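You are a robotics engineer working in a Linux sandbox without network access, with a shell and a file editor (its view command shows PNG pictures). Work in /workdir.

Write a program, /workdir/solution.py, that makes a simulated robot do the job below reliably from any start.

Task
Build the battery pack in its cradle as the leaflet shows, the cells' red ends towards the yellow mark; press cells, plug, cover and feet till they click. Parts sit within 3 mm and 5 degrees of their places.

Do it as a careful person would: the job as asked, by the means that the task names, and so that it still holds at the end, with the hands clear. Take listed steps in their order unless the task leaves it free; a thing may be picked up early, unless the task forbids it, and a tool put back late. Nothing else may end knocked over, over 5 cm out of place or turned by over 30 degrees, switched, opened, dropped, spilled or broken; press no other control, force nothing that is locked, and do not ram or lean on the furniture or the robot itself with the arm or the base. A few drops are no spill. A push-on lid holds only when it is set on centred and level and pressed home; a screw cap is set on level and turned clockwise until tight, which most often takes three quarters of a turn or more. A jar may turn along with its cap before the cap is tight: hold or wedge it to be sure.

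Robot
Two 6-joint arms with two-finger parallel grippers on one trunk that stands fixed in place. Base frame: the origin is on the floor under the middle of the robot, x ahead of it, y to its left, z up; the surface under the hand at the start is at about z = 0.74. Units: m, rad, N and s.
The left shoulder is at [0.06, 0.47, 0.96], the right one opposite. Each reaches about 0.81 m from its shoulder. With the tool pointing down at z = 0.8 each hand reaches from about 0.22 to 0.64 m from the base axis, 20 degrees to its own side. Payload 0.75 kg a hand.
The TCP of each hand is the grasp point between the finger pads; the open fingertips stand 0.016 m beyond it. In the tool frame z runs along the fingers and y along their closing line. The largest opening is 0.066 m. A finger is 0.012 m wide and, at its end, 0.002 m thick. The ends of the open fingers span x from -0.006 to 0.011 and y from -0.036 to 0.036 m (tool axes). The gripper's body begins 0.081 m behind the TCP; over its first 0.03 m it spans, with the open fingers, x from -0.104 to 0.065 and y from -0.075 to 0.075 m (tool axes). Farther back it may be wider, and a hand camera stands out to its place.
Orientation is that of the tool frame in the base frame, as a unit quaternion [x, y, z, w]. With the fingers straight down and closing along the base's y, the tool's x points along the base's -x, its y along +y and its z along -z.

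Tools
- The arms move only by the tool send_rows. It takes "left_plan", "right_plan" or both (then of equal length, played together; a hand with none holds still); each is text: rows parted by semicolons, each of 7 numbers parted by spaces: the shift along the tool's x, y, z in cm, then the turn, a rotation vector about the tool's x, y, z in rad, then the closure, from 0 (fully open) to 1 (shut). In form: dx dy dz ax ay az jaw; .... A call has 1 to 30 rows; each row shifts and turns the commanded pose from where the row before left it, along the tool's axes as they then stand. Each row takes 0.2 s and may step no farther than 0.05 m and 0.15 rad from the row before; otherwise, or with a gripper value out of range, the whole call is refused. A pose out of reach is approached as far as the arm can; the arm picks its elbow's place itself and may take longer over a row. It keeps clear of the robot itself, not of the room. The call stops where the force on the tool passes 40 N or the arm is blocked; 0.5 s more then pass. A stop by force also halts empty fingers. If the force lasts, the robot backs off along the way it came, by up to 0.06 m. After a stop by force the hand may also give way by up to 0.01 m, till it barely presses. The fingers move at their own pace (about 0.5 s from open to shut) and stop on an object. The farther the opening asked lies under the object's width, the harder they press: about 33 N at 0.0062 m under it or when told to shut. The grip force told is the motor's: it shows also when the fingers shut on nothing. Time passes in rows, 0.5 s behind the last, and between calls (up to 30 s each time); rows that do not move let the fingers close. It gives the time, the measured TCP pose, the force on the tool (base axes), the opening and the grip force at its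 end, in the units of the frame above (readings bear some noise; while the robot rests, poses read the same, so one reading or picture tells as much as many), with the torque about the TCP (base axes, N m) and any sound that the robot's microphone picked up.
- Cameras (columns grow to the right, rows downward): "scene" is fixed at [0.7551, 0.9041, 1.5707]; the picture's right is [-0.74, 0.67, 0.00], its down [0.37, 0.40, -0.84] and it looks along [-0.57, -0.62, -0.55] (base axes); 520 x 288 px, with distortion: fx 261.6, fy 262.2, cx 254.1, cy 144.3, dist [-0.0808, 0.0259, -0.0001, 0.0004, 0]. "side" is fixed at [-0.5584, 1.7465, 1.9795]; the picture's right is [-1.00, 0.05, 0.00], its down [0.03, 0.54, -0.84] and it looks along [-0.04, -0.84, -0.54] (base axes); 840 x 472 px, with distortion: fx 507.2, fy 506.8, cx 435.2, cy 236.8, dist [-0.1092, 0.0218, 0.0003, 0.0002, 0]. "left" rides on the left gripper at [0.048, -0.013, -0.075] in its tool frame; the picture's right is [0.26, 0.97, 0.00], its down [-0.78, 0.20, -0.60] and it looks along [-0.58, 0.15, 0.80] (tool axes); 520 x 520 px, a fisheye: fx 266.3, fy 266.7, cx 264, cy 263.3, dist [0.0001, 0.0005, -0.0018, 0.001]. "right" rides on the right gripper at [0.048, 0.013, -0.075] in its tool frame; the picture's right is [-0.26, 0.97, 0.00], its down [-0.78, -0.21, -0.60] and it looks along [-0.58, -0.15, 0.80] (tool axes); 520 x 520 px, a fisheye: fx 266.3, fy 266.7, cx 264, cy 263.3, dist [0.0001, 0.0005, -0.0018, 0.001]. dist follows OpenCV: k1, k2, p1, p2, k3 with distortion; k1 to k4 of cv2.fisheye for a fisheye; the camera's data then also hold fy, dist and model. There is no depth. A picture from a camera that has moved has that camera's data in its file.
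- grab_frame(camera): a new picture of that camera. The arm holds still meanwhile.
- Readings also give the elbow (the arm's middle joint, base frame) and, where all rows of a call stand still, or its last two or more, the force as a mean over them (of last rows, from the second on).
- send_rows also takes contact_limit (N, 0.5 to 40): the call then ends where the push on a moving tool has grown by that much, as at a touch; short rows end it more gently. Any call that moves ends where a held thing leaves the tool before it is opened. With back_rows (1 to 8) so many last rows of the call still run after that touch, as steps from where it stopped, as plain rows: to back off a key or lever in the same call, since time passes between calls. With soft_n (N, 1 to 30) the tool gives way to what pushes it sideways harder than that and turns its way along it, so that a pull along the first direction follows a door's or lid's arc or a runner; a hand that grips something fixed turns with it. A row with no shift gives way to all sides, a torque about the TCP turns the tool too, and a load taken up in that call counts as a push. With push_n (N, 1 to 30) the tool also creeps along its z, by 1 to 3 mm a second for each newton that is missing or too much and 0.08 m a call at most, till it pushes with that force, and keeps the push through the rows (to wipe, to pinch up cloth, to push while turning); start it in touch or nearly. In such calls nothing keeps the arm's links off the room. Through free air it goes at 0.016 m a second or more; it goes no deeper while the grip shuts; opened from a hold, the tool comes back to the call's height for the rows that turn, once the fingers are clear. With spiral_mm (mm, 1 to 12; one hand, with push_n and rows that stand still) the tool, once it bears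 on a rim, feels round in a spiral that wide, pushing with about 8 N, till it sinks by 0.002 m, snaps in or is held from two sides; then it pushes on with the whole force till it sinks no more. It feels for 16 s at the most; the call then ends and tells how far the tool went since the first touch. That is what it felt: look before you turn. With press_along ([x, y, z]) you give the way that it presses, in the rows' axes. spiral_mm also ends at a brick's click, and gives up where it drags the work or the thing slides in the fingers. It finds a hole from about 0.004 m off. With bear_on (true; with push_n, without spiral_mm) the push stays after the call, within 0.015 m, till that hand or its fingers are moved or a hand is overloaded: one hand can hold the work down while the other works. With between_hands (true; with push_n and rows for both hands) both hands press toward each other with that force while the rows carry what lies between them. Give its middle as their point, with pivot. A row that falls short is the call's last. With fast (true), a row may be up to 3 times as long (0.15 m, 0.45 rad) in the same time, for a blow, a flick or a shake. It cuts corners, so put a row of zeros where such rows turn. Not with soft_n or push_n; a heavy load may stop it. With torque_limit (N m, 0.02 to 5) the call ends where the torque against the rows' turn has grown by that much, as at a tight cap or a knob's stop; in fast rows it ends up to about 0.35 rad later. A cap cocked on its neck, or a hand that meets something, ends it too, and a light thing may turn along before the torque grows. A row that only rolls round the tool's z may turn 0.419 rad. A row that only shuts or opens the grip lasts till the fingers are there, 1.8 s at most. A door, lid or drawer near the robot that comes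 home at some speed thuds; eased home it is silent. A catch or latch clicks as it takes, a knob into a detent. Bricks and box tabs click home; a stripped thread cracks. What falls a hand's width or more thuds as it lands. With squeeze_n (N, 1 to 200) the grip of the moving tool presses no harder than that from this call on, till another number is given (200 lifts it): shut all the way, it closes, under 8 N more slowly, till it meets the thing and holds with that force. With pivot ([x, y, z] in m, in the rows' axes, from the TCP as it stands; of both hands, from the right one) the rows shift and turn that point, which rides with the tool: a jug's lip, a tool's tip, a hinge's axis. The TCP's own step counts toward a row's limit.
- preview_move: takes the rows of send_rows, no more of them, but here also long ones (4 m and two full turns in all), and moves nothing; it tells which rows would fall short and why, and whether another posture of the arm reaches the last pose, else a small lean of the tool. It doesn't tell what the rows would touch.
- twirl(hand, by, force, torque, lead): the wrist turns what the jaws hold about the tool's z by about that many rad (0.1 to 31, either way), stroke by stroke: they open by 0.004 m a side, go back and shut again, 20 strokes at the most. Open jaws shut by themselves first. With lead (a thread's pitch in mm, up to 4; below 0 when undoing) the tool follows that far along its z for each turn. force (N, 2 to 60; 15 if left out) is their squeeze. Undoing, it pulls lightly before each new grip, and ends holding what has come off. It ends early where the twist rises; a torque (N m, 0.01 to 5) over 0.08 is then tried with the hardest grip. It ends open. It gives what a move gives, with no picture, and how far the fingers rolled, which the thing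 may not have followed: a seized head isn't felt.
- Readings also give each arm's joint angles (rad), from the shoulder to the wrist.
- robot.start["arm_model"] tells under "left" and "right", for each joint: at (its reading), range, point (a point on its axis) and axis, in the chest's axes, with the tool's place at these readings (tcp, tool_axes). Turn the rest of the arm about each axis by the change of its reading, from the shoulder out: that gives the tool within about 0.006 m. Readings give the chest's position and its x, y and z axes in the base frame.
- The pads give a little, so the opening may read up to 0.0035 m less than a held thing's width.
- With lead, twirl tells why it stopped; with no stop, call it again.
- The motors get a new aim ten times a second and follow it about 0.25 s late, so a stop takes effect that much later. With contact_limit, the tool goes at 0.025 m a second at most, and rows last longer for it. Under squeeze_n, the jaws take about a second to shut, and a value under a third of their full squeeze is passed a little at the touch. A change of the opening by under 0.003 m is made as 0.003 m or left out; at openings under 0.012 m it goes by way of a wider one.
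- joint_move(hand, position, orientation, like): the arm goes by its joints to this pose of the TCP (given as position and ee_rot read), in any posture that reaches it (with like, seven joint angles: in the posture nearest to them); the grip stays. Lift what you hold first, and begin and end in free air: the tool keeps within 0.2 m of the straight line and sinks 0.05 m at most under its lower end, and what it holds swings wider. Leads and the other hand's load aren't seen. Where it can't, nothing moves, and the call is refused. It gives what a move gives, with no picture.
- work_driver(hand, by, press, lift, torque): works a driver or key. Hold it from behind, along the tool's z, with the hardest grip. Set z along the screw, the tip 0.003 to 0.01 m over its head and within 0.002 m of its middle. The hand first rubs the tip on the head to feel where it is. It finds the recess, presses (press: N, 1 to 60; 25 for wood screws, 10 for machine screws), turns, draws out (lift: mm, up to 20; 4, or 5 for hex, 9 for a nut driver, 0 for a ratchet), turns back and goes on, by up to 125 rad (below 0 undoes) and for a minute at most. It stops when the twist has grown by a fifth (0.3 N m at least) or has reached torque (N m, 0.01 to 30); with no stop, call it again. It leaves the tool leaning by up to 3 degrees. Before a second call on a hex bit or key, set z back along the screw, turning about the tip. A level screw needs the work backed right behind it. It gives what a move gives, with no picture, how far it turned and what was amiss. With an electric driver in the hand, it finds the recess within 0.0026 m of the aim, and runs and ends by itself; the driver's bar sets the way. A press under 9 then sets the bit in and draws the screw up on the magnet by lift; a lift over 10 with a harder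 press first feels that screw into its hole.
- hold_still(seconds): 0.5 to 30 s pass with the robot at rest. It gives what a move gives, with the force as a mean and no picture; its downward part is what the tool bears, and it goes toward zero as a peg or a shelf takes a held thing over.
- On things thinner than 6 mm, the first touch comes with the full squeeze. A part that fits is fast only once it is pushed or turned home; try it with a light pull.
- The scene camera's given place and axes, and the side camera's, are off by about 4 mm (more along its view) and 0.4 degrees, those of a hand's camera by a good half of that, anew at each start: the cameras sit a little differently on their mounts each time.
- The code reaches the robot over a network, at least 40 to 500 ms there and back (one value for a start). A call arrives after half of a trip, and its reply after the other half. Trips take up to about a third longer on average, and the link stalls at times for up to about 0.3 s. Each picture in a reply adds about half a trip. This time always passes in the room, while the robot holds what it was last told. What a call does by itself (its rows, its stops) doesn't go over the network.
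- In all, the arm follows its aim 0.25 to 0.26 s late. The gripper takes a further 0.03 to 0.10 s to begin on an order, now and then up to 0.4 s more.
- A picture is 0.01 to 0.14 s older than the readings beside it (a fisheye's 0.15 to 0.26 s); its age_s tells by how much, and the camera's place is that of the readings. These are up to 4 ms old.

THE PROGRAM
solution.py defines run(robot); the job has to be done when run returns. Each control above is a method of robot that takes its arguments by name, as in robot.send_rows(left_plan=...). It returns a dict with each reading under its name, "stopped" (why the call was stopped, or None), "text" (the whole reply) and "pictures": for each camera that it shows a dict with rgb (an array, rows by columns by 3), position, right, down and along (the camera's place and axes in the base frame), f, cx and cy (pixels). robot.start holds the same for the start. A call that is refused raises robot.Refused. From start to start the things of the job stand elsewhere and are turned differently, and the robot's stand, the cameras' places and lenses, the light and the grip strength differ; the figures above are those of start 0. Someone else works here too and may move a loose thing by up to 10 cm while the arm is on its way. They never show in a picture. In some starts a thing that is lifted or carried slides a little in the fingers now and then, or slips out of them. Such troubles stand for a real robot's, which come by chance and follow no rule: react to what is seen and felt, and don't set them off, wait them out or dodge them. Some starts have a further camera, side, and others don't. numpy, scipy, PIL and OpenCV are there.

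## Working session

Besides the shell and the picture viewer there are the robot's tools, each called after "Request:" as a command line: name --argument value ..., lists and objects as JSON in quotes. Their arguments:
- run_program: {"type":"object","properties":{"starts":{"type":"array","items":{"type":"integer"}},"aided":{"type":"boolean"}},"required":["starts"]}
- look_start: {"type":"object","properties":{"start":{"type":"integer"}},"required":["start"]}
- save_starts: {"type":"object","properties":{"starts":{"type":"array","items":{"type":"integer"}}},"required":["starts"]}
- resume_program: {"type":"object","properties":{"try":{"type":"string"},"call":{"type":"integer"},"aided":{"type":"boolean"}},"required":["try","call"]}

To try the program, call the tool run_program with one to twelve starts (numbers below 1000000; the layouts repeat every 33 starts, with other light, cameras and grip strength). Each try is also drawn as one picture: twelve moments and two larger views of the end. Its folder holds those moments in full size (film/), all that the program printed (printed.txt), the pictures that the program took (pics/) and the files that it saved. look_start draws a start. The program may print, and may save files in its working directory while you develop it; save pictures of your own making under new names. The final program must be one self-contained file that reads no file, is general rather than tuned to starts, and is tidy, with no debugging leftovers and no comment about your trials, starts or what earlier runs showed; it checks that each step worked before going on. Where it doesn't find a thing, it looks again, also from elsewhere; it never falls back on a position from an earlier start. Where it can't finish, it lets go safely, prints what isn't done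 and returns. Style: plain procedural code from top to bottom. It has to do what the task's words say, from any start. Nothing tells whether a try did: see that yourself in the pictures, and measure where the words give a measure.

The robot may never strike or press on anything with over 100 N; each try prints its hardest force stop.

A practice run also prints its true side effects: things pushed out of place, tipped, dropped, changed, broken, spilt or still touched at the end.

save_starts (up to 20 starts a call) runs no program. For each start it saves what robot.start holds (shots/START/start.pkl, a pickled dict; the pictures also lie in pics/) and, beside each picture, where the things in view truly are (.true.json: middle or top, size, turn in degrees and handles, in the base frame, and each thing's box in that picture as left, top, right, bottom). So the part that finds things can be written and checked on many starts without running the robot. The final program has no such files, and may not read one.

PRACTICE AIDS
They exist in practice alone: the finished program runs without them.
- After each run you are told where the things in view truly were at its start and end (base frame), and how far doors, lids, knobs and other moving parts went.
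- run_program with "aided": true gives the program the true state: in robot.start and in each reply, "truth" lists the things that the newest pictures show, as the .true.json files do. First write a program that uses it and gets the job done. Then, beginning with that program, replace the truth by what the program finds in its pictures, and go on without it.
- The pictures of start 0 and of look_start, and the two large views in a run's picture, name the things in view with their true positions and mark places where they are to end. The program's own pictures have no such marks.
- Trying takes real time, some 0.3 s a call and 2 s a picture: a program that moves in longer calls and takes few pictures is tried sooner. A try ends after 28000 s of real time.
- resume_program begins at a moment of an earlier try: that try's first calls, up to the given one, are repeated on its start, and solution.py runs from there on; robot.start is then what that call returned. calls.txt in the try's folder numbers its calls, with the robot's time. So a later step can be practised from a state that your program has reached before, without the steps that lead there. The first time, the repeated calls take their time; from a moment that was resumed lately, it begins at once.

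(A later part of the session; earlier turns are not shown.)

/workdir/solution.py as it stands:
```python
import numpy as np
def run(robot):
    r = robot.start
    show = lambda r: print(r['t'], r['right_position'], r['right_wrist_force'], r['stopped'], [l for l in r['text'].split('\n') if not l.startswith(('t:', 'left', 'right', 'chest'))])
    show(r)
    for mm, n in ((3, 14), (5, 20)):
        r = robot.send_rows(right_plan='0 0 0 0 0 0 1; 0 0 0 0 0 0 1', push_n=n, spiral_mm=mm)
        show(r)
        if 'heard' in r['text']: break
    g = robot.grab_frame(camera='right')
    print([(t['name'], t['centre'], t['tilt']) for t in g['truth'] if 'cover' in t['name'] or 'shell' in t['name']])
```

View /workdir/v/a.png

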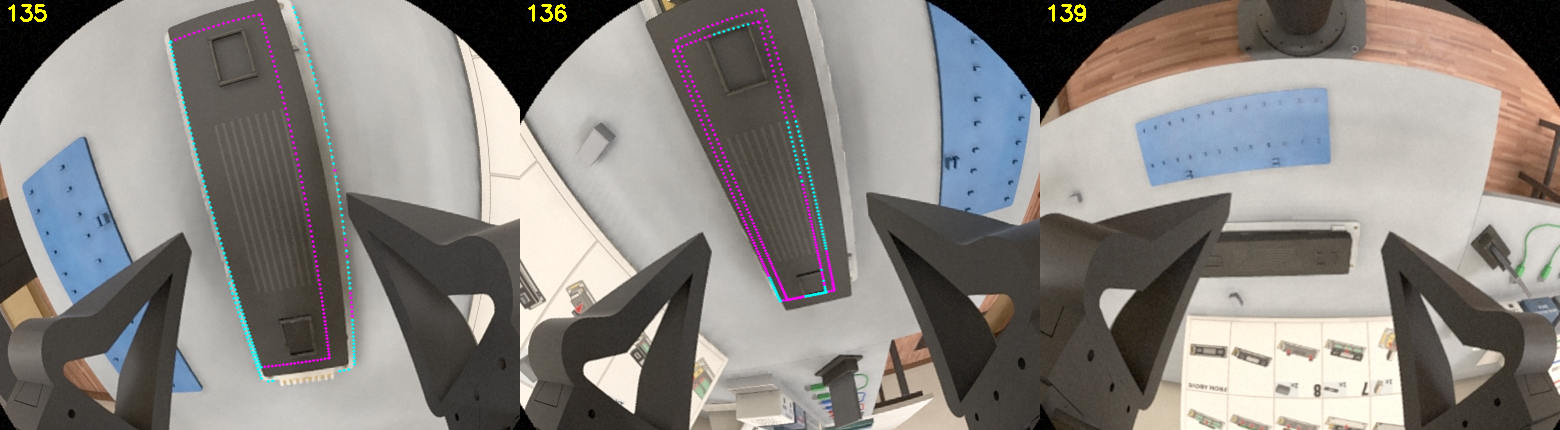

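```bash
cd /workdir; wc -l src/*.py dev/*.py; cat build.sh
```

```text
   311 src/a_base.py
   276 src/b_see.py
   128 src/c_shapes.py
   178 src/d_calib.py
   235 src/e_find.py
   267 src/f_plan.py
   350 src/g_act.py
    65 src/z_run.py
    41 dev/close.py
    33 dev/common.py
    25 dev/joint.py
    18 dev/miss.py
    27 dev/press.py
    27 dev/probe.py
    20 dev/survey.py
   122 dev/trace.py
  2123 total
#!/bin/bash
# usage: build.sh [dev-file ...]  -> solution.py
cd /workdir
cat src/[a-z]_*.py "$@" > solution.py
cat src/[a-z]_*.py > lib.py
python3 -m py_compile solution.py
```

```bash
cd /workdir; cat src/a_base.py
```

```text
"""Builds the battery pack: shell, six cells, board, plug, cover and two feet, in the leaflet's order.

The arms calibrate themselves on the cradle. Every part is then found in the hand cameras, measured
again in the fingers, brought over its seat, pressed home and checked in a last picture.
Poses are 4 x 4 matrices; lengths are in metres unless a name or comment says otherwise.
"""
import cv2
import numpy as np
from scipy.spatial.transform import Rotation

HANDS = ('left', 'right')
SIDE = {'left': 1, 'right': -1}
OTHER = {'left': 'right', 'right': 'left'}
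MM = 0.001
DEG = np.pi / 180
TABLE = 0.74
WIDEST = 0.066

S = {}  # everything that the program knows; filled by run()


# ---------------------------------------------------------------- poses

def rx(a):
    return np.array([[1, 0, 0], [0, np.cos(a), -np.sin(a)], [0, np.sin(a), np.cos(a)]])


def ry(a):
    return np.array([[np.cos(a), 0, np.sin(a)], [0, 1, 0], [-np.sin(a), 0, np.cos(a)]])


def rz(a):
    return np.array([[np.cos(a), -np.sin(a), 0], [np.sin(a), np.cos(a), 0], [0, 0, 1]])


def rot(vector):
    return cv2.Rodrigues(np.array(vector, float))[0]


def rotvec(R):
    return Rotation.from_matrix(R).as_rotvec()


def pose(R=np.eye(3), p=(0, 0, 0)):
    M = np.eye(4)
    M[:3, :3], M[:3, 3] = R, p
    return M


def shift(x=0.0, y=0.0, z=0.0):
    return pose(p=(x, y, z))


def inv(M):
    return pose(M[:3, :3].T, -M[:3, :3].T @ M[:3, 3])


def apply(M, points):
    return np.asarray(points, float) @ M[:3, :3].T + M[:3, 3]


def twist(x):
    return pose(rot(x[3:]), x[:3])


def untwist(M):
    return np.r_[M[:3, 3], rotvec(M[:3, :3])]


def yaw_of(M):
    return np.arctan2(M[1, 0], M[0, 0])


def wrap(a):
    return (a + np.pi) % (2 * np.pi) - np.pi


def unit(v):
    return v / (np.linalg.norm(v, axis=-1, keepdims=True) + 1e-12)


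def orthonormal(R):
    u, _, v = np.linalg.svd(R)
    return u @ v


def lying(x, y, z, yaw):
    return pose(rz(yaw), (x, y, z))


# ---------------------------------------------------------------- the arms

DOWN = np.diag([-1.0, 1.0, -1.0])
FLANGE = ry(-np.pi / 2) @ DOWN
UPPER_ARM, ELBOW_BEND, FOREARM, HAND_LENGTH = 0.30585, 0.19595, 0.3, 0.1998
REACH = 0.602  # shoulder to wrist, with the elbow still a little bent
SHOULDER_STOP = 1.22
# Friction holds a joint while its aim leads it by something between these two angles.
BAND = np.array([[-2.6, -41, -8, -2.5, -5, -3], [2.6, -5, 2, 2.5, 0, 3]]) * 1e-3
SAG = np.array([-0.08, -0.035])  # how these change for the shoulder, per m that the wrist is farther out than 0.5 m
STIFFNESS = np.array([80.0, 210.0, 260.0, 60.0, 80.0, 30.0])  # N m per rad


def shoulder(hand):
    return np.array([0.06, 0.47 * SIDE[hand], 0.96])


def forward(hand, q):
    """Tool pose and Jacobian at the six joint angles q."""
    base = shoulder(hand)
    A = rz(q[0])
    elbow = base + (A @ ry(q[1] + ELBOW_BEND))[:, 2] * UPPER_ARM
    B = A @ ry(q[1] + q[2] - np.pi / 2)
    wrist = elbow + B[:, 0] * FOREARM
    C = B @ rx(q[3])
    D = C @ ry(q[4])
    R = D @ rx(q[5]) @ FLANGE
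    p = wrist + R[:, 2] * HAND_LENGTH
    axes = np.array([A[:, 2], A[:, 1], A[:, 1], B[:, 0], C[:, 1], D[:, 0]])
    arms = p - np.array([base, base, elbow, wrist, wrist, wrist])
    return pose(R, p), np.hstack([np.cross(axes, arms), axes]).T


def wrist_of(hand, poses):
    return poses[..., :3, 3] - poses[..., :3, 2] * HAND_LENGTH - shoulder(hand)


def joints(hand, M):
    """Joint angles for a tool pose, with the elbow up."""
    w = wrist_of(hand, M)
    bend = np.arccos(np.clip((w @ w - UPPER_ARM ** 2 - FOREARM ** 2) / (2 * UPPER_ARM * FOREARM), -1, 1))
    lean = np.arctan2(np.hypot(w[0], w[1]), w[2])
    lean -= np.arctan2(FOREARM * np.sin(bend), UPPER_ARM + FOREARM * np.cos(bend))
    q = [np.arctan2(w[1], w[0]), lean - ELBOW_BEND, bend + ELBOW_BEND]
    W = (rz(q[0]) @ ry(q[1] + q[2] - np.pi / 2)).T @ M[:3, :3] @ FLANGE.T
    return np.array(q + [np.arctan2(W[1, 0], -W[2, 0]), np.arccos(np.clip(W[0, 0], -1, 1)),
                         np.arctan2(W[0, 1], W[0, 2])])


def read_pose(hand):
    reading = S['reading']
    return pose(Rotation.from_quat(reading[hand + '_ee_rot']).as_matrix(), reading[hand + '_position'])


def true_pose(hand, as_read):
    return forward(hand, joints(hand, as_read) + S['offsets'][hand])[0]


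def tool(hand):
    """Where the tool truly is."""
    return true_pose(hand, read_pose(hand))


def opening(hand):
    return S['reading'][hand + '_gripper_width']


def slack(hand, poses):
    """How much farther out the wrist could go before the arm is stretched or the shoulder nears its stop."""
    x, y, z = np.moveaxis(wrist_of(hand, poses), -1, 0)
    lean = SHOULDER_STOP - 0.02 + ELBOW_BEND + S['offsets'][hand][1]
    drop = np.clip(UPPER_ARM * np.cos(lean) - z, 0, FOREARM)
    return np.minimum(np.sqrt(np.maximum(REACH ** 2 - z ** 2, 0.01)),
                      UPPER_ARM * np.sin(lean) + np.sqrt(FOREARM ** 2 - drop ** 2)) - np.hypot(x, y)


def in_reach(hand, M):
    q = joints(hand, M)
    return slack(hand, M) > 0.017 and abs(q[3]) < 1.3 and 0.3 < q[4] < 2.1 and abs(q[5]) < 2.88 and q[2] < 2.6


def pulled_in(hand, M, margin=0.002):
    """The pose, drawn towards the shoulder as far as is needed to leave that much slack."""
    return shift(*unit(wrist_of(hand, M)[:2]) * min(slack(hand, M) - margin, 0)) @ M


def read_joints(hand):
    return joints(hand, read_pose(hand))


def send(paths, **options):
    """Plays the aims in paths (hand: list of poses); returns the last reply."""
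    steps = {}
    for hand, path in paths.items():
        steps[hand] = []
        for aim in path:
            step = untwist(inv(S['aim'][hand]) @ aim)
            count = int(max(np.linalg.norm(step[:3]) / 0.049, np.linalg.norm(step[3:]) / 0.147)) + 1
            parts = [twist(step * i / count) for i in range(count + 1)]
            steps[hand] += [untwist(inv(a) @ b) for a, b in zip(parts, parts[1:])]
            S['aim'][hand] = aim
    count = max(len(rows) for rows in steps.values())
    heard = ''
    for first in range(0, count, 30):
        plans = {}
        for hand, rows in steps.items():
            rows = (rows + [np.zeros(6)] * (count - len(rows)))[first:first + 30]
            plans[hand + '_plan'] = '; '.join(
                ' '.join('%.5f' % v for v in [*row[:3] * 100, *row[3:], 1 - S['jaw'][hand] / WIDEST]) for row in rows)
        reply = S['robot'].send_rows(**plans, **options)
        S['reading'].update(reply)
        S['clicks'] += sum(line.count('snap') + line.count('click') for line in reply['text'].split('\n') if line.startswith('heard'))
        if reply['stopped']:
            S['slipped'] |= 'left the tool' in reply['stopped']
            S['aim'].update({hand: read_pose(hand) for hand in paths})
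            break
    return reply


def route(hand, start, end, pace):
    """Poses from start to end along a line, turning the way that the wrist's roll allows."""
    turn = joints(hand, end) - joints(hand, start)
    spin = Rotation.from_matrix(end[:3, :3] @ start[:3, :3].T).as_quat()
    spin = turn[0] - turn[5] + wrap(2 * np.arctan2(spin[2], spin[3]) - turn[0] + turn[5])
    tilt = rotvec(start[:3, :3].T @ rz(-spin) @ end[:3, :3])
    line = end[:3, 3] - start[:3, 3]
    count = int(max(np.linalg.norm(line) / pace, (abs(spin) + np.linalg.norm(tilt)) / 0.13)) + 1
    margin = np.clip(min(slack(hand, start), slack(hand, end)), -0.001, 0.006)
    return [pulled_in(hand, pose(rz(spin * t) @ start[:3, :3] @ rot(tilt * t), start[:3, 3] + line * t), margin)
            for t in np.arange(1, count + 1) / count]


def band_at(hand, q):
    band = S['band'][hand].copy()
    band[:, 1] += SAG * (UPPER_ARM * np.sin(q[1] + ELBOW_BEND) + FOREARM * np.sin(q[1] + q[2]) - 0.5)
    return band


def aim_for(hand, q, lead):
    """The aim under which the joints come to rest at q; lead is 1 for a rising joint, -1 for a falling one."""
    low, high = band_at(hand, q)
    q = q + (low + high) / 2 + lead * (high - low) / 2
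    q[1], q[2] = min(q[1], SHOULDER_STOP - 0.008), max(q[2], ELBOW_BEND + 0.1)
    return forward(hand, q)[0]


def aims(hand, targets, pace):
    """The aims that bring the tool through the true poses in targets, with friction allowed for."""
    now, here = read_joints(hand), tool(hand)
    low, high = band_at(hand, now)
    lead = np.clip((2 * (joints(hand, S['aim'][hand]) - now) - low - high) / (high - low), -1, 1)
    path = []
    for target in targets:
        for M in route(hand, here, target, pace):
            goal = joints(hand, M) - S['offsets'][hand]
            before, lead = lead, np.clip(lead + (goal - now) / 0.0015, -1, 1)
            if abs(lead[1] - before[1]) > 0.7:
                path.append(aim_for(hand, now, lead))
            path.append(aim_for(hand, goal, lead))
            now, here = goal, M
    S['goal'][hand] = now, lead
    return path + path[-1:]


def learn_friction(hand):
    """Shifts the friction band by part of what the last move in free air has missed."""
    goal, lead = S['goal'][hand]
    miss = np.clip(goal - read_joints(hand), -0.015, 0.015)
    band = S['band'][hand] + 0.45 * miss
    band[:, 1] += 0.35 * miss[1] * lead[1] * np.array([-1, 1])
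    S['band'][hand] = np.clip(band, BAND - 0.03, BAND + 0.03)
    S['band'][hand][0, 1] = min(S['band'][hand][0, 1], S['band'][hand][1, 1] - 0.02)


def move(hand, *targets, pace=0.035, free=True):
    """Moves the tool through the poses; tells whether it was not stopped. Free means that it should touch nothing."""
    if send({hand: aims(hand, targets, pace)})['stopped']:
        return False
    if free and np.linalg.norm((forward(hand, S['goal'][hand][0])[0] - read_pose(hand))[:3, 3]) > 0.022:
        anchor(hand)
        return not send({hand: aims(hand, targets[-1:], pace)})['stopped']
    if free:
        learn_friction(hand)
    return True


def move_both(targets):
    if not send({hand: aims(hand, targets[hand], 0.035) for hand in HANDS})['stopped']:
        for hand in HANDS:
            learn_friction(hand)


def push(hand, force, rows=4, sink=0.0):
    """Bears on what lies under the tool with a force (base axes), rising over some rows."""
    q = read_joints(hand)
    J = forward(hand, q + S['offsets'][hand])[1]
    way = np.linalg.solve(J, np.r_[unit(np.array(force, float)), 0, 0, 0])
    load = J[:3].T @ force / STIFFNESS + way * sink
    path = [aim_for(hand, q + load * i / rows, np.tanh(way * 2)) for i in range(1, rows + 1)]
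    return send({hand: path + path[-1:]})


def relax(hand):
    """Takes the load off the joints without moving them."""
    return send({hand: [aim_for(hand, read_joints(hand), np.zeros(6))]})


def set_jaw(hand, width, **options):
    S['jaw'][hand] = float(np.clip(width, 0, WIDEST))
    return send({hand: [S['aim'][hand]] * 2}, **options)


def anchor(hand):
    """Gives the arm a known aim, near where it stands; an arm that falls short drops the aim that it had."""
    M = shift(z=0.005) @ read_pose(hand)
    try:
        S['reading'].update(S['robot'].joint_move(hand=hand, position=M[:3, 3].tolist(),
                                                  orientation=Rotation.from_matrix(M[:3, :3]).as_quat().tolist()))
        S['aim'][hand] = M
    except S['robot'].Refused:
        pass
```

```bash
cd /workdir; cat src/b_see.py src/c_shapes.py
```

```text
# ---------------------------------------------------------------- pictures

MOUNT = {hand: pose(orthonormal([[0.2563 * s, -0.7757, -0.5766], [0.9666, 0.2057 * s, 0.1529 * s], [0, -0.5966, 0.8026]]),
                    (0.0475, -0.0125 * s, -0.0746)) for hand, s in SIDE.items()}
# Corners of a hull around one open finger, in the tool frame (mm).
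FINGER_HULL = MM * np.array([[9, 32.5, 16.8], [0, 32.2, 15.4], [-22, 35, -60], [-22, 38, -80], [12.5, 64, -22],
                             [13, 95, -42], [16, 95, -62], [18, 38, -80]])


def pixels(lens, points):
    """Fisheye projection of points in the camera frame."""
    r = np.hypot(points[..., 0], points[..., 1]) + 1e-12
    angle = np.arctan2(r, points[..., 2])
    k, t = lens['dist'], angle * angle
    scale = angle * (1 + t * (k[0] + t * (k[1] + t * (k[2] + t * k[3])))) / r
    return np.stack([lens['cx'] + lens['f'] * scale * points[..., 0],
                     lens['cy'] + lens['fy'] * scale * points[..., 1]], -1)


def sample(image, at):
    flat = at.reshape(-1, 2).astype(np.float32)
    count = len(flat)
    flat = np.vstack([flat, np.zeros((1024 - count % 1024, 2), np.float32)]).reshape(-1, 1024, 2)
    values = cv2.remap(image, flat, None, cv2.INTER_LINEAR)
    return values.reshape(flat.shape[0] * 1024, -1)[:count].reshape(at.shape[:-1] + image.shape[2:])


def mount(hand):
    """The camera's pose in the tool frame."""
    return MOUNT[hand] @ twist(S['mount'][hand])


def eye(picture):
    """The camera's true pose when it took the picture."""
    return true_pose(picture['hand'], picture['tool']) @ mount(picture['hand'])


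def free_view(picture):
    """Mask of the pixels that show neither the gripper nor the black rim."""
    height, width = picture['rgb'].shape[:2]
    v, u = np.mgrid[:height, :width]
    u, v = (u - picture['cx']) / picture['f'], (v - picture['cy']) / picture['fy']
    rays = np.dstack([u, v, np.hypot(u, v) / np.tan(np.hypot(u, v) + 1e-9)]) @ mount(picture['hand'])[:3, :3].T
    free = ((np.hypot(u, v) < 1.1) & (unit(rays)[..., 2] > 0.02)).astype(np.uint8)
    mix = np.linspace(0, 1, 12)[:, None, None, None]
    for side in (1, -1):
        hull = (FINGER_HULL - [0, (WIDEST - picture['opening']) / 2, 0]) * [1, side, 1]
        points = apply(inv(mount(picture['hand'])), (hull[:, None] * mix + hull[None] * (1 - mix)).reshape(-1, 3))
        flat = cv2.convexHull((points[:, :2] / np.maximum(points[:, 2:], 0.002)).astype(np.float32))[:, 0]
        rim = unit(np.c_[flat, np.ones(len(flat))])
        rim = (rim[:, None] * (1 - mix[:, 0, 0]) + np.roll(rim, -1, 0)[:, None] * mix[:, 0, 0]).reshape(-1, 3)
        cv2.fillPoly(free, [np.int32(np.round(pixels(picture, rim)))], 0)
    return cv2.erode(free, np.ones((5, 5), np.uint8), borderValue=0).astype(np.float32)


def prepare(hand, raw, width):
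    picture = {key: raw[key] for key in ('rgb', 'f', 'fy', 'cx', 'cy', 'dist')}
    camera = pose(orthonormal(np.stack([raw['right'], raw['down'], raw['along']], 1)), raw['position'])
    picture.update(hand=hand, tool=camera @ inv(MOUNT[hand]), opening=width)
    picture['smooth'] = cv2.GaussianBlur(raw['rgb'].astype(np.float32), (0, 0), 0.7)
    picture['free'] = free_view(picture)
    return picture


def look(hand):
    return prepare(hand, S['robot'].grab_frame(camera=hand)['pictures'][hand], opening(hand))


def bench_grey(picture):
    """The colour that the bare bench has, or would have, at each pixel."""
    camera = eye(picture)
    places = plane(np.clip(camera[:2, 3], (0.42, -0.45), (0.5, 0.15)), (0.2, 0.3), TABLE, 6 * MM)
    at = pixels(picture, apply(inv(camera), places.reshape(-1, 3)))
    at = at[sample(picture['free'], at) > 0.99]
    colour = np.log(sample(picture['smooth'], at) + 4)
    level = colour.mean(1)
    tint = colour - level[:, None]
    grey = (np.abs(tint).max(1) < 0.2) & (level > np.log(55))
    if grey.sum() < 50:
        return np.full(3, 140.0)
    terms = lambda u, v: np.stack([1 + 0 * u, u, v, u * u, u * v, v * v], -1)
    A = terms(*(at / 260 - 1).T)
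    field, own_tint = np.r_[np.percentile(level[grey], 40), np.zeros(5)], np.median(tint[grey], 0)
    for tolerance in (0.2, 0.15, 0.12, 0.1):
        bare = (np.abs(level - A @ field) < tolerance) & (np.abs(tint - own_tint).max(1) < tolerance / 3)
        if bare.sum() > 20:
            field = np.linalg.solve(A[bare].T @ A[bare] + np.diag([0, 3, 3, 8, 8, 8]), A[bare].T @ level[bare])
            own_tint = np.median(tint[bare], 0)
    v, u = np.mgrid[:picture['rgb'].shape[0], :picture['rgb'].shape[1]] / 260 - 1
    return np.exp((terms(u, v) @ field)[..., None] + own_tint)


def layers(picture):
    """For each colour that matters, how surely each pixel has it; level is the log of its brightness."""
    if 'layers' not in picture:
        r, g, b = np.moveaxis(np.log((picture['smooth'] + 4) / bench_grey(picture)), -1, 0).astype(np.float32)
        level = (r + g + b) / 3
        ramp = lambda value, low, high: np.clip((value - low) / (high - low), 0, 1)
        tint = np.maximum(np.abs(r - g), np.abs(b - g))
        picture['layers'] = {
            'green': ramp(np.minimum(g - r, g - b + 0.1), 0.15, 0.35) * ramp(g, -1.5, -1.1),
            'red': ramp(r - g, 0.45, 0.7) * ramp(r, -1.0, -0.7),
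            'yellow': ramp(g - b, 0.35, 0.55) * ramp(r - g, -0.08, 0) * ramp(r - g, 0.55, 0.4) * ramp(r, -0.6, -0.4),
            'blue': ramp(np.minimum(b - r, b - g + 0.2), 0.25, 0.45) * ramp(b, -0.9, -0.6),
            'dark': ramp(level, -0.55, -0.8) * ramp(tint, 0.45, 0.3),
            'cream': ramp(r, 0.06, 0.2) * ramp(r - g, 0.3, 0.2),
            'gold': ramp(g - b, 0.06, 0.25) * ramp(r, -0.25, 0) * ramp(r - g, 0.4, 0.3) * ramp(r - g, -0.08, -0.02),
            'plain': ramp(tint, 0.13, 0.08) * ramp(level, 0.2, 0.13) * ramp(level, -0.55, -0.4),
            'floor': ramp(r - b, 0.25, 0.4) * ramp(r - g, 0.12, 0.2) * ramp(r - g, 0.8, 0.65),
            'strange': np.maximum.reduce([ramp(tint, 0.12, 0.2), ramp(level, 0.18, 0.25), ramp(level, -0.9, -1.2)]),
            'level': np.clip(level, -0.5, 0.2)}
    return picture['layers']


def plane(middle, half, z, step):
    """A grid of points at height z, with columns along x."""
    x, y = np.meshgrid(*(np.arange(c - h, c + h + 1e-9, step) for c, h in zip(middle, half)))
    return np.dstack([x, y, z + 0 * x]).astype(np.float32)


def evidence(pictures, places, names, taken=()):
    """The named layers at the places, the nearest views counting most, and where anything was seen.

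    What the things taken cover in a picture is left out."""
    total, sums = 1e-9, dict.fromkeys(names, 0)
    for picture in pictures:
        points = apply(inv(eye(picture)), places)
        at = pixels(picture, points).astype(np.float32)
        free = cv2.remap(picture['free'] * ~covered(picture, taken), at, None, cv2.INTER_LINEAR) > 0.99
        weight = free / (10 * np.linalg.norm(points, axis=-1)) ** 6
        total = total + weight
        for name in names:
            sums[name] = sums[name] + weight * cv2.remap(layers(picture)[name], at, None, cv2.INTER_LINEAR)
    return {name: (value / total).astype(np.float32) for name, value in sums.items()}, total > 1e-6


# ---------------------------------------------------------------- fitting outlines
# An outline is an array with one row for each edge point: place, direction of the edge, a direction
# that points out of the thing, and the mix of red, green and blue that is higher inside than outside.

BRIGHT = np.ones(3) / 3
DARK = -BRIGHT
YELLOW = np.array([0.5, 0.5, -1])
GREEN = np.array([-0.6, 1, -0.4])
RED = np.array([1, -0.6, -0.4])
BLUE = np.array([-0.8, -0.2, 1])
EITHER = np.zeros(3)  # stands for brighter or darker


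def edge(a, b, outward, colour, step=3.0, margin=1.0):
    """Edge points from a to b, both in mm."""
    a, b = np.array(a, float), np.array(b, float)
    length = np.linalg.norm(b - a)
    t = np.linspace(margin / length, 1 - margin / length, max(2, int(length / step)))[:, None]
    return np.hstack([(a + (b - a) * t) * MM, np.tile(np.r_[(b - a) / length, outward, colour], (len(t), 1))])


def rectangle(x0, x1, y0, y1, z, colour, step=3.0, margin=1.0):
    return np.vstack([edge((x0, y0, z), (x1, y0, z), (0, -1, 0), colour, step, margin),
                      edge((x0, y1, z), (x1, y1, z), (0, 1, 0), colour, step, margin),
                      edge((x0, y0, z), (x0, y1, z), (-1, 0, 0), colour, step, margin),
                      edge((x1, y0, z), (x1, y1, z), (1, 0, 0), colour, step, margin)])


def box_outline(low, high, viewer, colour, step=3.0, inner=False):
    """The silhouette of a box (mm) as seen from viewer (m); with inner, its other visible edges too."""
    corners = np.array([low, high], float)
    facing = np.array([viewer / MM < corners[0], viewer / MM > corners[1]])
    edges = []
    for along, i, j in ((0, 1, 2), (1, 0, 2), (2, 0, 1)):
        for si, sj in ((0, 0), (0, 1), (1, 0), (1, 1)):
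            if facing[si, i] != facing[sj, j] or inner and facing[si, i]:
                ends, outward = corners.copy(), np.zeros(3)
                ends[:, i], ends[:, j] = corners[si, i], corners[sj, j]
                outward[[i, j]] = 2 * si - 1, 2 * sj - 1
                edges.append(edge(ends[0], ends[1], outward, colour, step, 0.6))
    return np.vstack(edges) if edges else np.zeros((0, 12))


def hidden(points, viewer, boxes):
    """Which points lie behind one of the boxes, each given as (pose, low corner, high corner)."""
    behind = np.zeros(len(points), bool)
    for frame, low, high in boxes:
        origin = apply(inv(frame), viewer)
        rays = apply(inv(frame), points) - origin + 1e-12
        near, far = np.sort([(np.array(low) - origin) / rays, (np.array(high) - origin) / rays], 0)
        behind |= near.max(1) < np.minimum(far.min(1), 0.995)
    return behind


def find_edges(picture, M, outline, radius):
    """For each outline point the best edge within radius pixels: place, normal, strength, in view."""
    P = outline[:, :3]
    at = pixels(picture, apply(M, P))
    along = unit(pixels(picture, apply(M, P + outline[:, 3:6] * 1e-4)) - at)
    normal = along[:, ::-1] * [1, -1]
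    normal *= np.sign(((pixels(picture, apply(M, P + outline[:, 6:9] * 1e-4)) - at) * normal).sum(1))[:, None]
    steps = np.arange(-radius - 1, radius + 1.01, 0.5)
    comb = (at[:, None, None] + steps[:, None, None] * normal[:, None, None]
            + np.array([-1.3, 0, 1.3])[:, None] * along[:, None, None])
    either = ~outline[:, 9:].any(1, keepdims=True)
    profile = (sample(picture['smooth'], comb).mean(2) * (outline[:, 9:] + either * BRIGHT)[:, None]).sum(2)
    free = sample(picture['free'], comb[:, :, 1]) > 0.99
    slope = (profile[:, :-2] - profile[:, 2:]) * (free[:, :-2] & free[:, 2:])
    slope = np.where(either, np.abs(slope), slope)
    peaks = slope[:, 1:-1] * ((slope[:, 1:-1] >= slope[:, :-2]) & (slope[:, 1:-1] >= slope[:, 2:]))
    best = (peaks * (1 - 0.5 * (steps[2:-2] / radius) ** 2)).argmax(1)
    rows = np.arange(len(P))
    a, b, c = (slope[rows, best + i] for i in range(3))
    offset = steps[best + 2] + 0.25 * np.clip((a - c) / (a - 2 * b + c - 1e-6), -1, 1)
    middle = len(steps) // 2
    return at + offset[:, None] * normal, normal, peaks[rows, best], free[:, middle - 2:middle + 3].all(1)


def fit(pictures, shape, start, spread, boxes=(), radii=(7, 5, 3, 2, 2), least=3.0):
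    """Fits shape (viewer -> outline) near the pose start; spread is the prior's deviation in start's axes.

    Gives the pose, the information that the pictures hold on it, the number of edge points
    that agree, and their share of those in view."""
    prior = np.diag(1 / np.square(spread))
    X, info, count, in_view = start, np.zeros((6, 6)), 0, 0
    for radius in radii:
        views = []
        for picture in pictures:
            camera = eye(picture)
            outline = shape(apply(inv(X), camera[:3, 3]))
            outline = outline[~hidden(apply(X, outline[:, :3]), camera[:3, 3], boxes)]
            if len(outline) > 5:
                views.append((picture, inv(camera), outline[:, :3], *find_edges(picture, inv(camera) @ X, outline, radius)))
        for _ in range(3):
            info, pull, count, in_view = np.zeros((6, 6)), np.zeros(6), 0, 0
            for picture, to_camera, P, found, normal, strength, free in views:
                M = to_camera @ X
                points = apply(M, P)
                at = pixels(picture, points)
                miss = ((at - found) * normal).sum(1)
                slope = np.stack([((pixels(picture, points + d * 1e-5) - at) * normal).sum(1) for d in M[:3, :3].T], 1) / 1e-5
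                J = np.hstack([slope, np.cross(P, slope)])
                trust = free * np.clip(strength / least - 1, 0, 1)
                weight = trust / (1 + (miss / (0.3 * radius)) ** 2) ** 2 / (0.45 * radius) ** 2
                info, pull = info + J.T @ (J * weight[:, None]), pull + J.T @ (weight * miss)
                count, in_view = count + int(((trust > 0) & (np.abs(miss) < 1)).sum()), in_view + free.sum()
            X = X @ twist(-np.linalg.solve(info + prior, pull + prior @ untwist(inv(start) @ X)))
    return {'pose': X, 'info': info, 'count': count, 'share': count / max(in_view, 1)}


def scan(picture, shape, start, reach, turn, boxes=()):
    """The pose on the plane of start, within reach and turn of it, where the outline meets most edges."""
    camera = eye(picture)
    outline = shape(apply(inv(start), camera[:3, 3]))
    outline = outline[~hidden(apply(start, outline[:, :3]), camera[:3, 3], boxes)]
    outline = outline[::max(1, len(outline) // 70)]
    if len(outline) < 6:
        return start
    blurred = cv2.GaussianBlur(picture['smooth'], (0, 0), 1.5)
    slopes = [cv2.Sobel(blurred, -1, dx, 1 - dx) / 8 * picture['free'][..., None] for dx in (1, 0)]
    step = max(3.0 * np.linalg.norm(camera[:3, 3] - start[:3, 3]) / picture['f'], reach / 14)
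    grid = np.arange(-int(reach / step), int(reach / step) + 1) * step
    shifts = np.stack(np.meshgrid(grid, grid, [0]), -1).reshape(-1, 3)
    turns = int(turn * np.abs(outline[:, :2]).max() / step / 1.5) + 1
    best = (-1, start)
    for angle in np.linspace(-turn, turn, 2 * turns + 1):
        X = start @ pose(rz(angle))
        M = inv(camera) @ X
        points = apply(M, outline[:, :3])
        at = pixels(picture, points)
        normal = unit(pixels(picture, apply(M, outline[:, :3] + outline[:, 3:6] * 1e-4)) - at)[:, ::-1] * [1, -1]
        normal *= np.sign(((pixels(picture, apply(M, outline[:, :3] + outline[:, 6:9] * 1e-4)) - at) * normal).sum(1))[:, None]
        moved = pixels(picture, (points + (shifts @ M[:3, :3].T)[:, None]).astype(np.float32))
        drop = -sum((sample(slopes[i], moved) * (outline[:, 9:] * normal[:, i:i + 1])).sum(2) for i in (0, 1))
        score = np.sqrt(np.clip(drop, 0, 12)).sum(1)
        if score.max() > best[0]:
            best = (score.max(), X @ shift(*shifts[score.argmax()]))
    return best[1]


# ---------------------------------------------------------------- the things' shapes (mm)
# Each thing has x along its length and z up, from the middle of its underside. The shell's x points to its
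# tongue, the cradle's to its mark. Cell and plug are taken from their centres: a cell's x points to its
# red end, the plug's to its comb.

# The silhouettes of the open fingers in the tool frame: ends of each edge and the way out of it.
FINGER_EDGES = [((7.5, 32.8, 16.7), (0.6, 32.4, 15.2), (0, 0, 1)), ((7.5, -33.3, 16.7), (0.6, -32.6, 15.3), (0, 0, 1)),
                ((-1.05, 32.25, 12.01), (-16.46, 36.15, -41.5), (-1, -1, 0)),
                ((-1.45, -32.28, 12.11), (-17.68, -35.61, -41.22), (-1, 1, 0)),
                ((8.62, 34.4, 14.78), (11.53, 62.45, -21.17), (1, 1, 0.5)),
                ((8.44, -34.94, 14.76), (12.53, -63.35, -20.83), (1, -1, 0.5))]
CRADLE_TOP = TABLE + 6 * MM
CRADLE_EDGES = np.vstack([rectangle(-137, 137, -39.9, 39.9, 0, BRIGHT, 4, 5),
                          edge((135.6, -22, 0), (135.6, 22, 0), (1, 0, 0), YELLOW),
                          *(edge((128, 21.8 * s, 0), (135.6, 21.8 * s, 0), (0, s, 0), YELLOW, 2) for s in (1, -1))])
TONGUE_EDGES = np.vstack([edge((126.7, -27, 3.7), (126.7, 27, 3.7), (1, 0, 0), YELLOW, 2),
                          *(edge((111, 27.1 * s, 3.7), (126.7, 27.1 * s, 3.7), (0, s, 0), YELLOW, 2) for s in (1, -1))])
DIVIDERS = [(np.eye(4), MM * np.array([x - 1.5, y, 0]), MM * np.array([x + 1.5, y + 19, 17.5])) for x in (-105, -35, 35, 105) for y in (-24, 5)]


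def cradle_shape(viewer):
    return CRADLE_EDGES


def holder_shape(viewer):
    return rectangle(-121.8, 121.8, -45.9, 45.9, 3, BLUE, 5, 4)


def shell_shape(viewer):
    """The silhouette, the tongue and the metal contacts that face the viewer."""
    body = box_outline((-110, -28.9, 0), (110, 28.9, 7), viewer, DARK)
    edges = [body[body[:, 0] < 0.1095], TONGUE_EDGES]
    for x, facing in [(bay + 33.1 * end, -end) for bay in (-70, 0, 70) for end in (1, -1)]:
        if (viewer[0] - x * MM) * facing > 0.3 * viewer[2]:
            edges += [rectangle(7.4, 15, y - 3.65, y + 3.65, x, BRIGHT, 1.7)[:, [2, 1, 0, 5, 4, 3, 8, 7, 6, 9, 10, 11]] for y in (14.5, -14.5)]
    edges = np.vstack(edges)
    return edges[~hidden(edges[:, :3], viewer, DIVIDERS)]


def box_shape(low, high, colour, step):
    return lambda viewer: box_outline(low, high, viewer, colour, step)


def foot_shape(viewer):
    """The top, which is lighter than the sides and than the shade around them."""
    return rectangle(-11.5, 11.5, -6.6, 6.6, 12, BRIGHT, 1.2)


def arc(x, first, last, outward, colour):
    angle = np.linspace(first, last, 11)[1:-1]
    c, s, none = np.cos(angle), np.sin(angle), 0 * angle
    return np.c_[np.c_[none + x, 8.9 * c, 8.9 * s] * MM, none, -s, c, none + outward, none, none, np.tile(colour, (9, 1))]


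def cell_shape(viewer):
    middle = np.arctan2(viewer[2], viewer[1])
    half = np.arccos(min(8.9 * MM / np.hypot(viewer[1], viewer[2]), 0.9))
    near, far = (middle - 0.85 * half, middle + 0.85 * half), (middle + half, middle + 2 * np.pi - half)
    edges = [arc(21.7, *near, -1, (RED - GREEN) / 2), arc(31.4, *(far if viewer[0] > 0.032 else near), 1, RED),
             arc(-32.2, *(far if viewer[0] < -0.032 else near), -1, GREEN)]
    for angle in (middle - half, middle + half):
        out = np.array([0, np.cos(angle), np.sin(angle)])
        edges += [edge(out * 8.9 + [a, 0, 0], out * 8.9 + [b, 0, 0], out, colour, 2)
                  for a, b, colour in ((-32, 20, GREEN), (23, 30, RED))]
    return np.vstack(edges)


BOARD_BOX = (-61.6, -0.9, 0.5), (61.6, 0.9, 18)
PLUG_BOX = (-8, -19.9, -9.9), (8, 19.9, 9.9)
FOOT_BOX = (-11.8, -6.9, 0), (11.8, 6.9, 12)
SHAPES = {'cradle': cradle_shape, 'holder': holder_shape, 'shell': shell_shape, 'foot': foot_shape, 'cell': cell_shape,
          'cover': box_shape((-110, -29, 0), (110, 29, 16.2), DARK, 3), 'board': box_shape(*BOARD_BOX, GREEN, 2),
          'plug': box_shape(*PLUG_BOX, BRIGHT, 1.5), 'closed pack': box_shape((-110, -29, 0), (110, 29, 24.2), DARK, 2)}
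# In the fingers, a thing may be seen against any ground.
HELD_FOOT_SHAPES = [box_shape(*FOOT_BOX, colour, 1.2) for colour in (DARK, BRIGHT)]
SHADED_SHAPES = {'board': [box_shape(*BOARD_BOX, EITHER, 2)], 'plug': [box_shape(*PLUG_BOX, EITHER, 1.5)]}


def mirrored(*boxes):
    """The boxes (x0, x1, y0, y1, z0, z1) and their images on the other sides of both middle lines."""
    return [(*sorted([sx * b[0], sx * b[1]]), *sorted([sy * b[2], sy * b[3]]), *b[4:])
            for b in boxes for sx in (1, -1) for sy in (1, -1)]


# What each thing takes up; the first box is its bulk, which hides what lies behind it.
SOLIDS = {
    'cradle': [(-137, 137, -40, 40, -6, 0)] + mirrored((96, 114, 30, 37, 0, 8), (119, 126, 0, 18, 0, 8)),
    'holder': [(-122, 122, -46, 46, 0, 4)] + mirrored((0, 108, 21, 28, 0, 10), (47, 56, 34, 44, 0, 10)),
    'shell': [(-110, 128, -29, 29, 0, 3)] + mirrored(
        (0, 110, 25, 29, 0, 9), (33, 37, 5, 24, 0, 18), (103, 107, 5, 24, 0, 18), (53, 66, 0, 5, 0, 14),
        *((x - 4, x + 4, y - 1, y + 1, 0, 13) for x in (24, 46, 94) for y in (4, 24.5))),
    'cover': [(-110, 110, -29, 29, 0, 16)] + mirrored((63.5, 92.5, 0, 9.5, 0, 21)),
    'board': [(-62, 62, -1, 1, 0, 18)],
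    'plug': [(-8, 8, -20, 20, -10, 10)],
    'foot': [(-12, 12, -7, 7, 0, 12)],
    'cell': [(-32, 32, -6.8, 6.8, -6.8, 6.8)] + [(x, x + 22, -w, w, -h, h) for x in (-33, -11, 11) for w, h in ((9, 3.5), (3.5, 9))],
}


def corners(box):
    return MM * np.array([[x, y, z] for x in box[:2] for y in box[2:4] for z in box[4:]])


def bulk(thing, grow=0.0):
    box = np.reshape(SOLIDS[thing['kind']][0], (3, 2)) * MM
    return thing['pose'], box[:, 0] - grow, box[:, 1] + grow


def others(*but):
    """The bulks of all known things but those given."""
    return [bulk(thing, MM) for thing in S['things'] if not any(thing is one for one in but)
            and thing['kind'] not in ('holder', 'shell')]


def covered(picture, things, grow=2.5):
    """Mask of the pixels that the things, grown by some mm, take up."""
    mask = np.zeros(picture['rgb'].shape[:2], np.uint8)
    to_camera = inv(eye(picture))
    for thing in things:
        box = np.add(SOLIDS[thing['kind']][0], np.array([-1, 1] * 3) * (grow + 1.5 * (thing['kind'] == 'cell')))
        box[5] += 5 * (thing['kind'] == 'shell')
        cuts = np.linspace(box[0], box[1], int((box[1] - box[0]) / 40) + 2)
        for piece in zip(cuts, cuts[1:]):
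            at = pixels(picture, apply(to_camera @ thing['pose'], corners([*piece, *box[2:]])))
            cv2.fillConvexPoly(mask, cv2.convexHull(np.int32(np.round(at))), 1)
    return mask > 0
```

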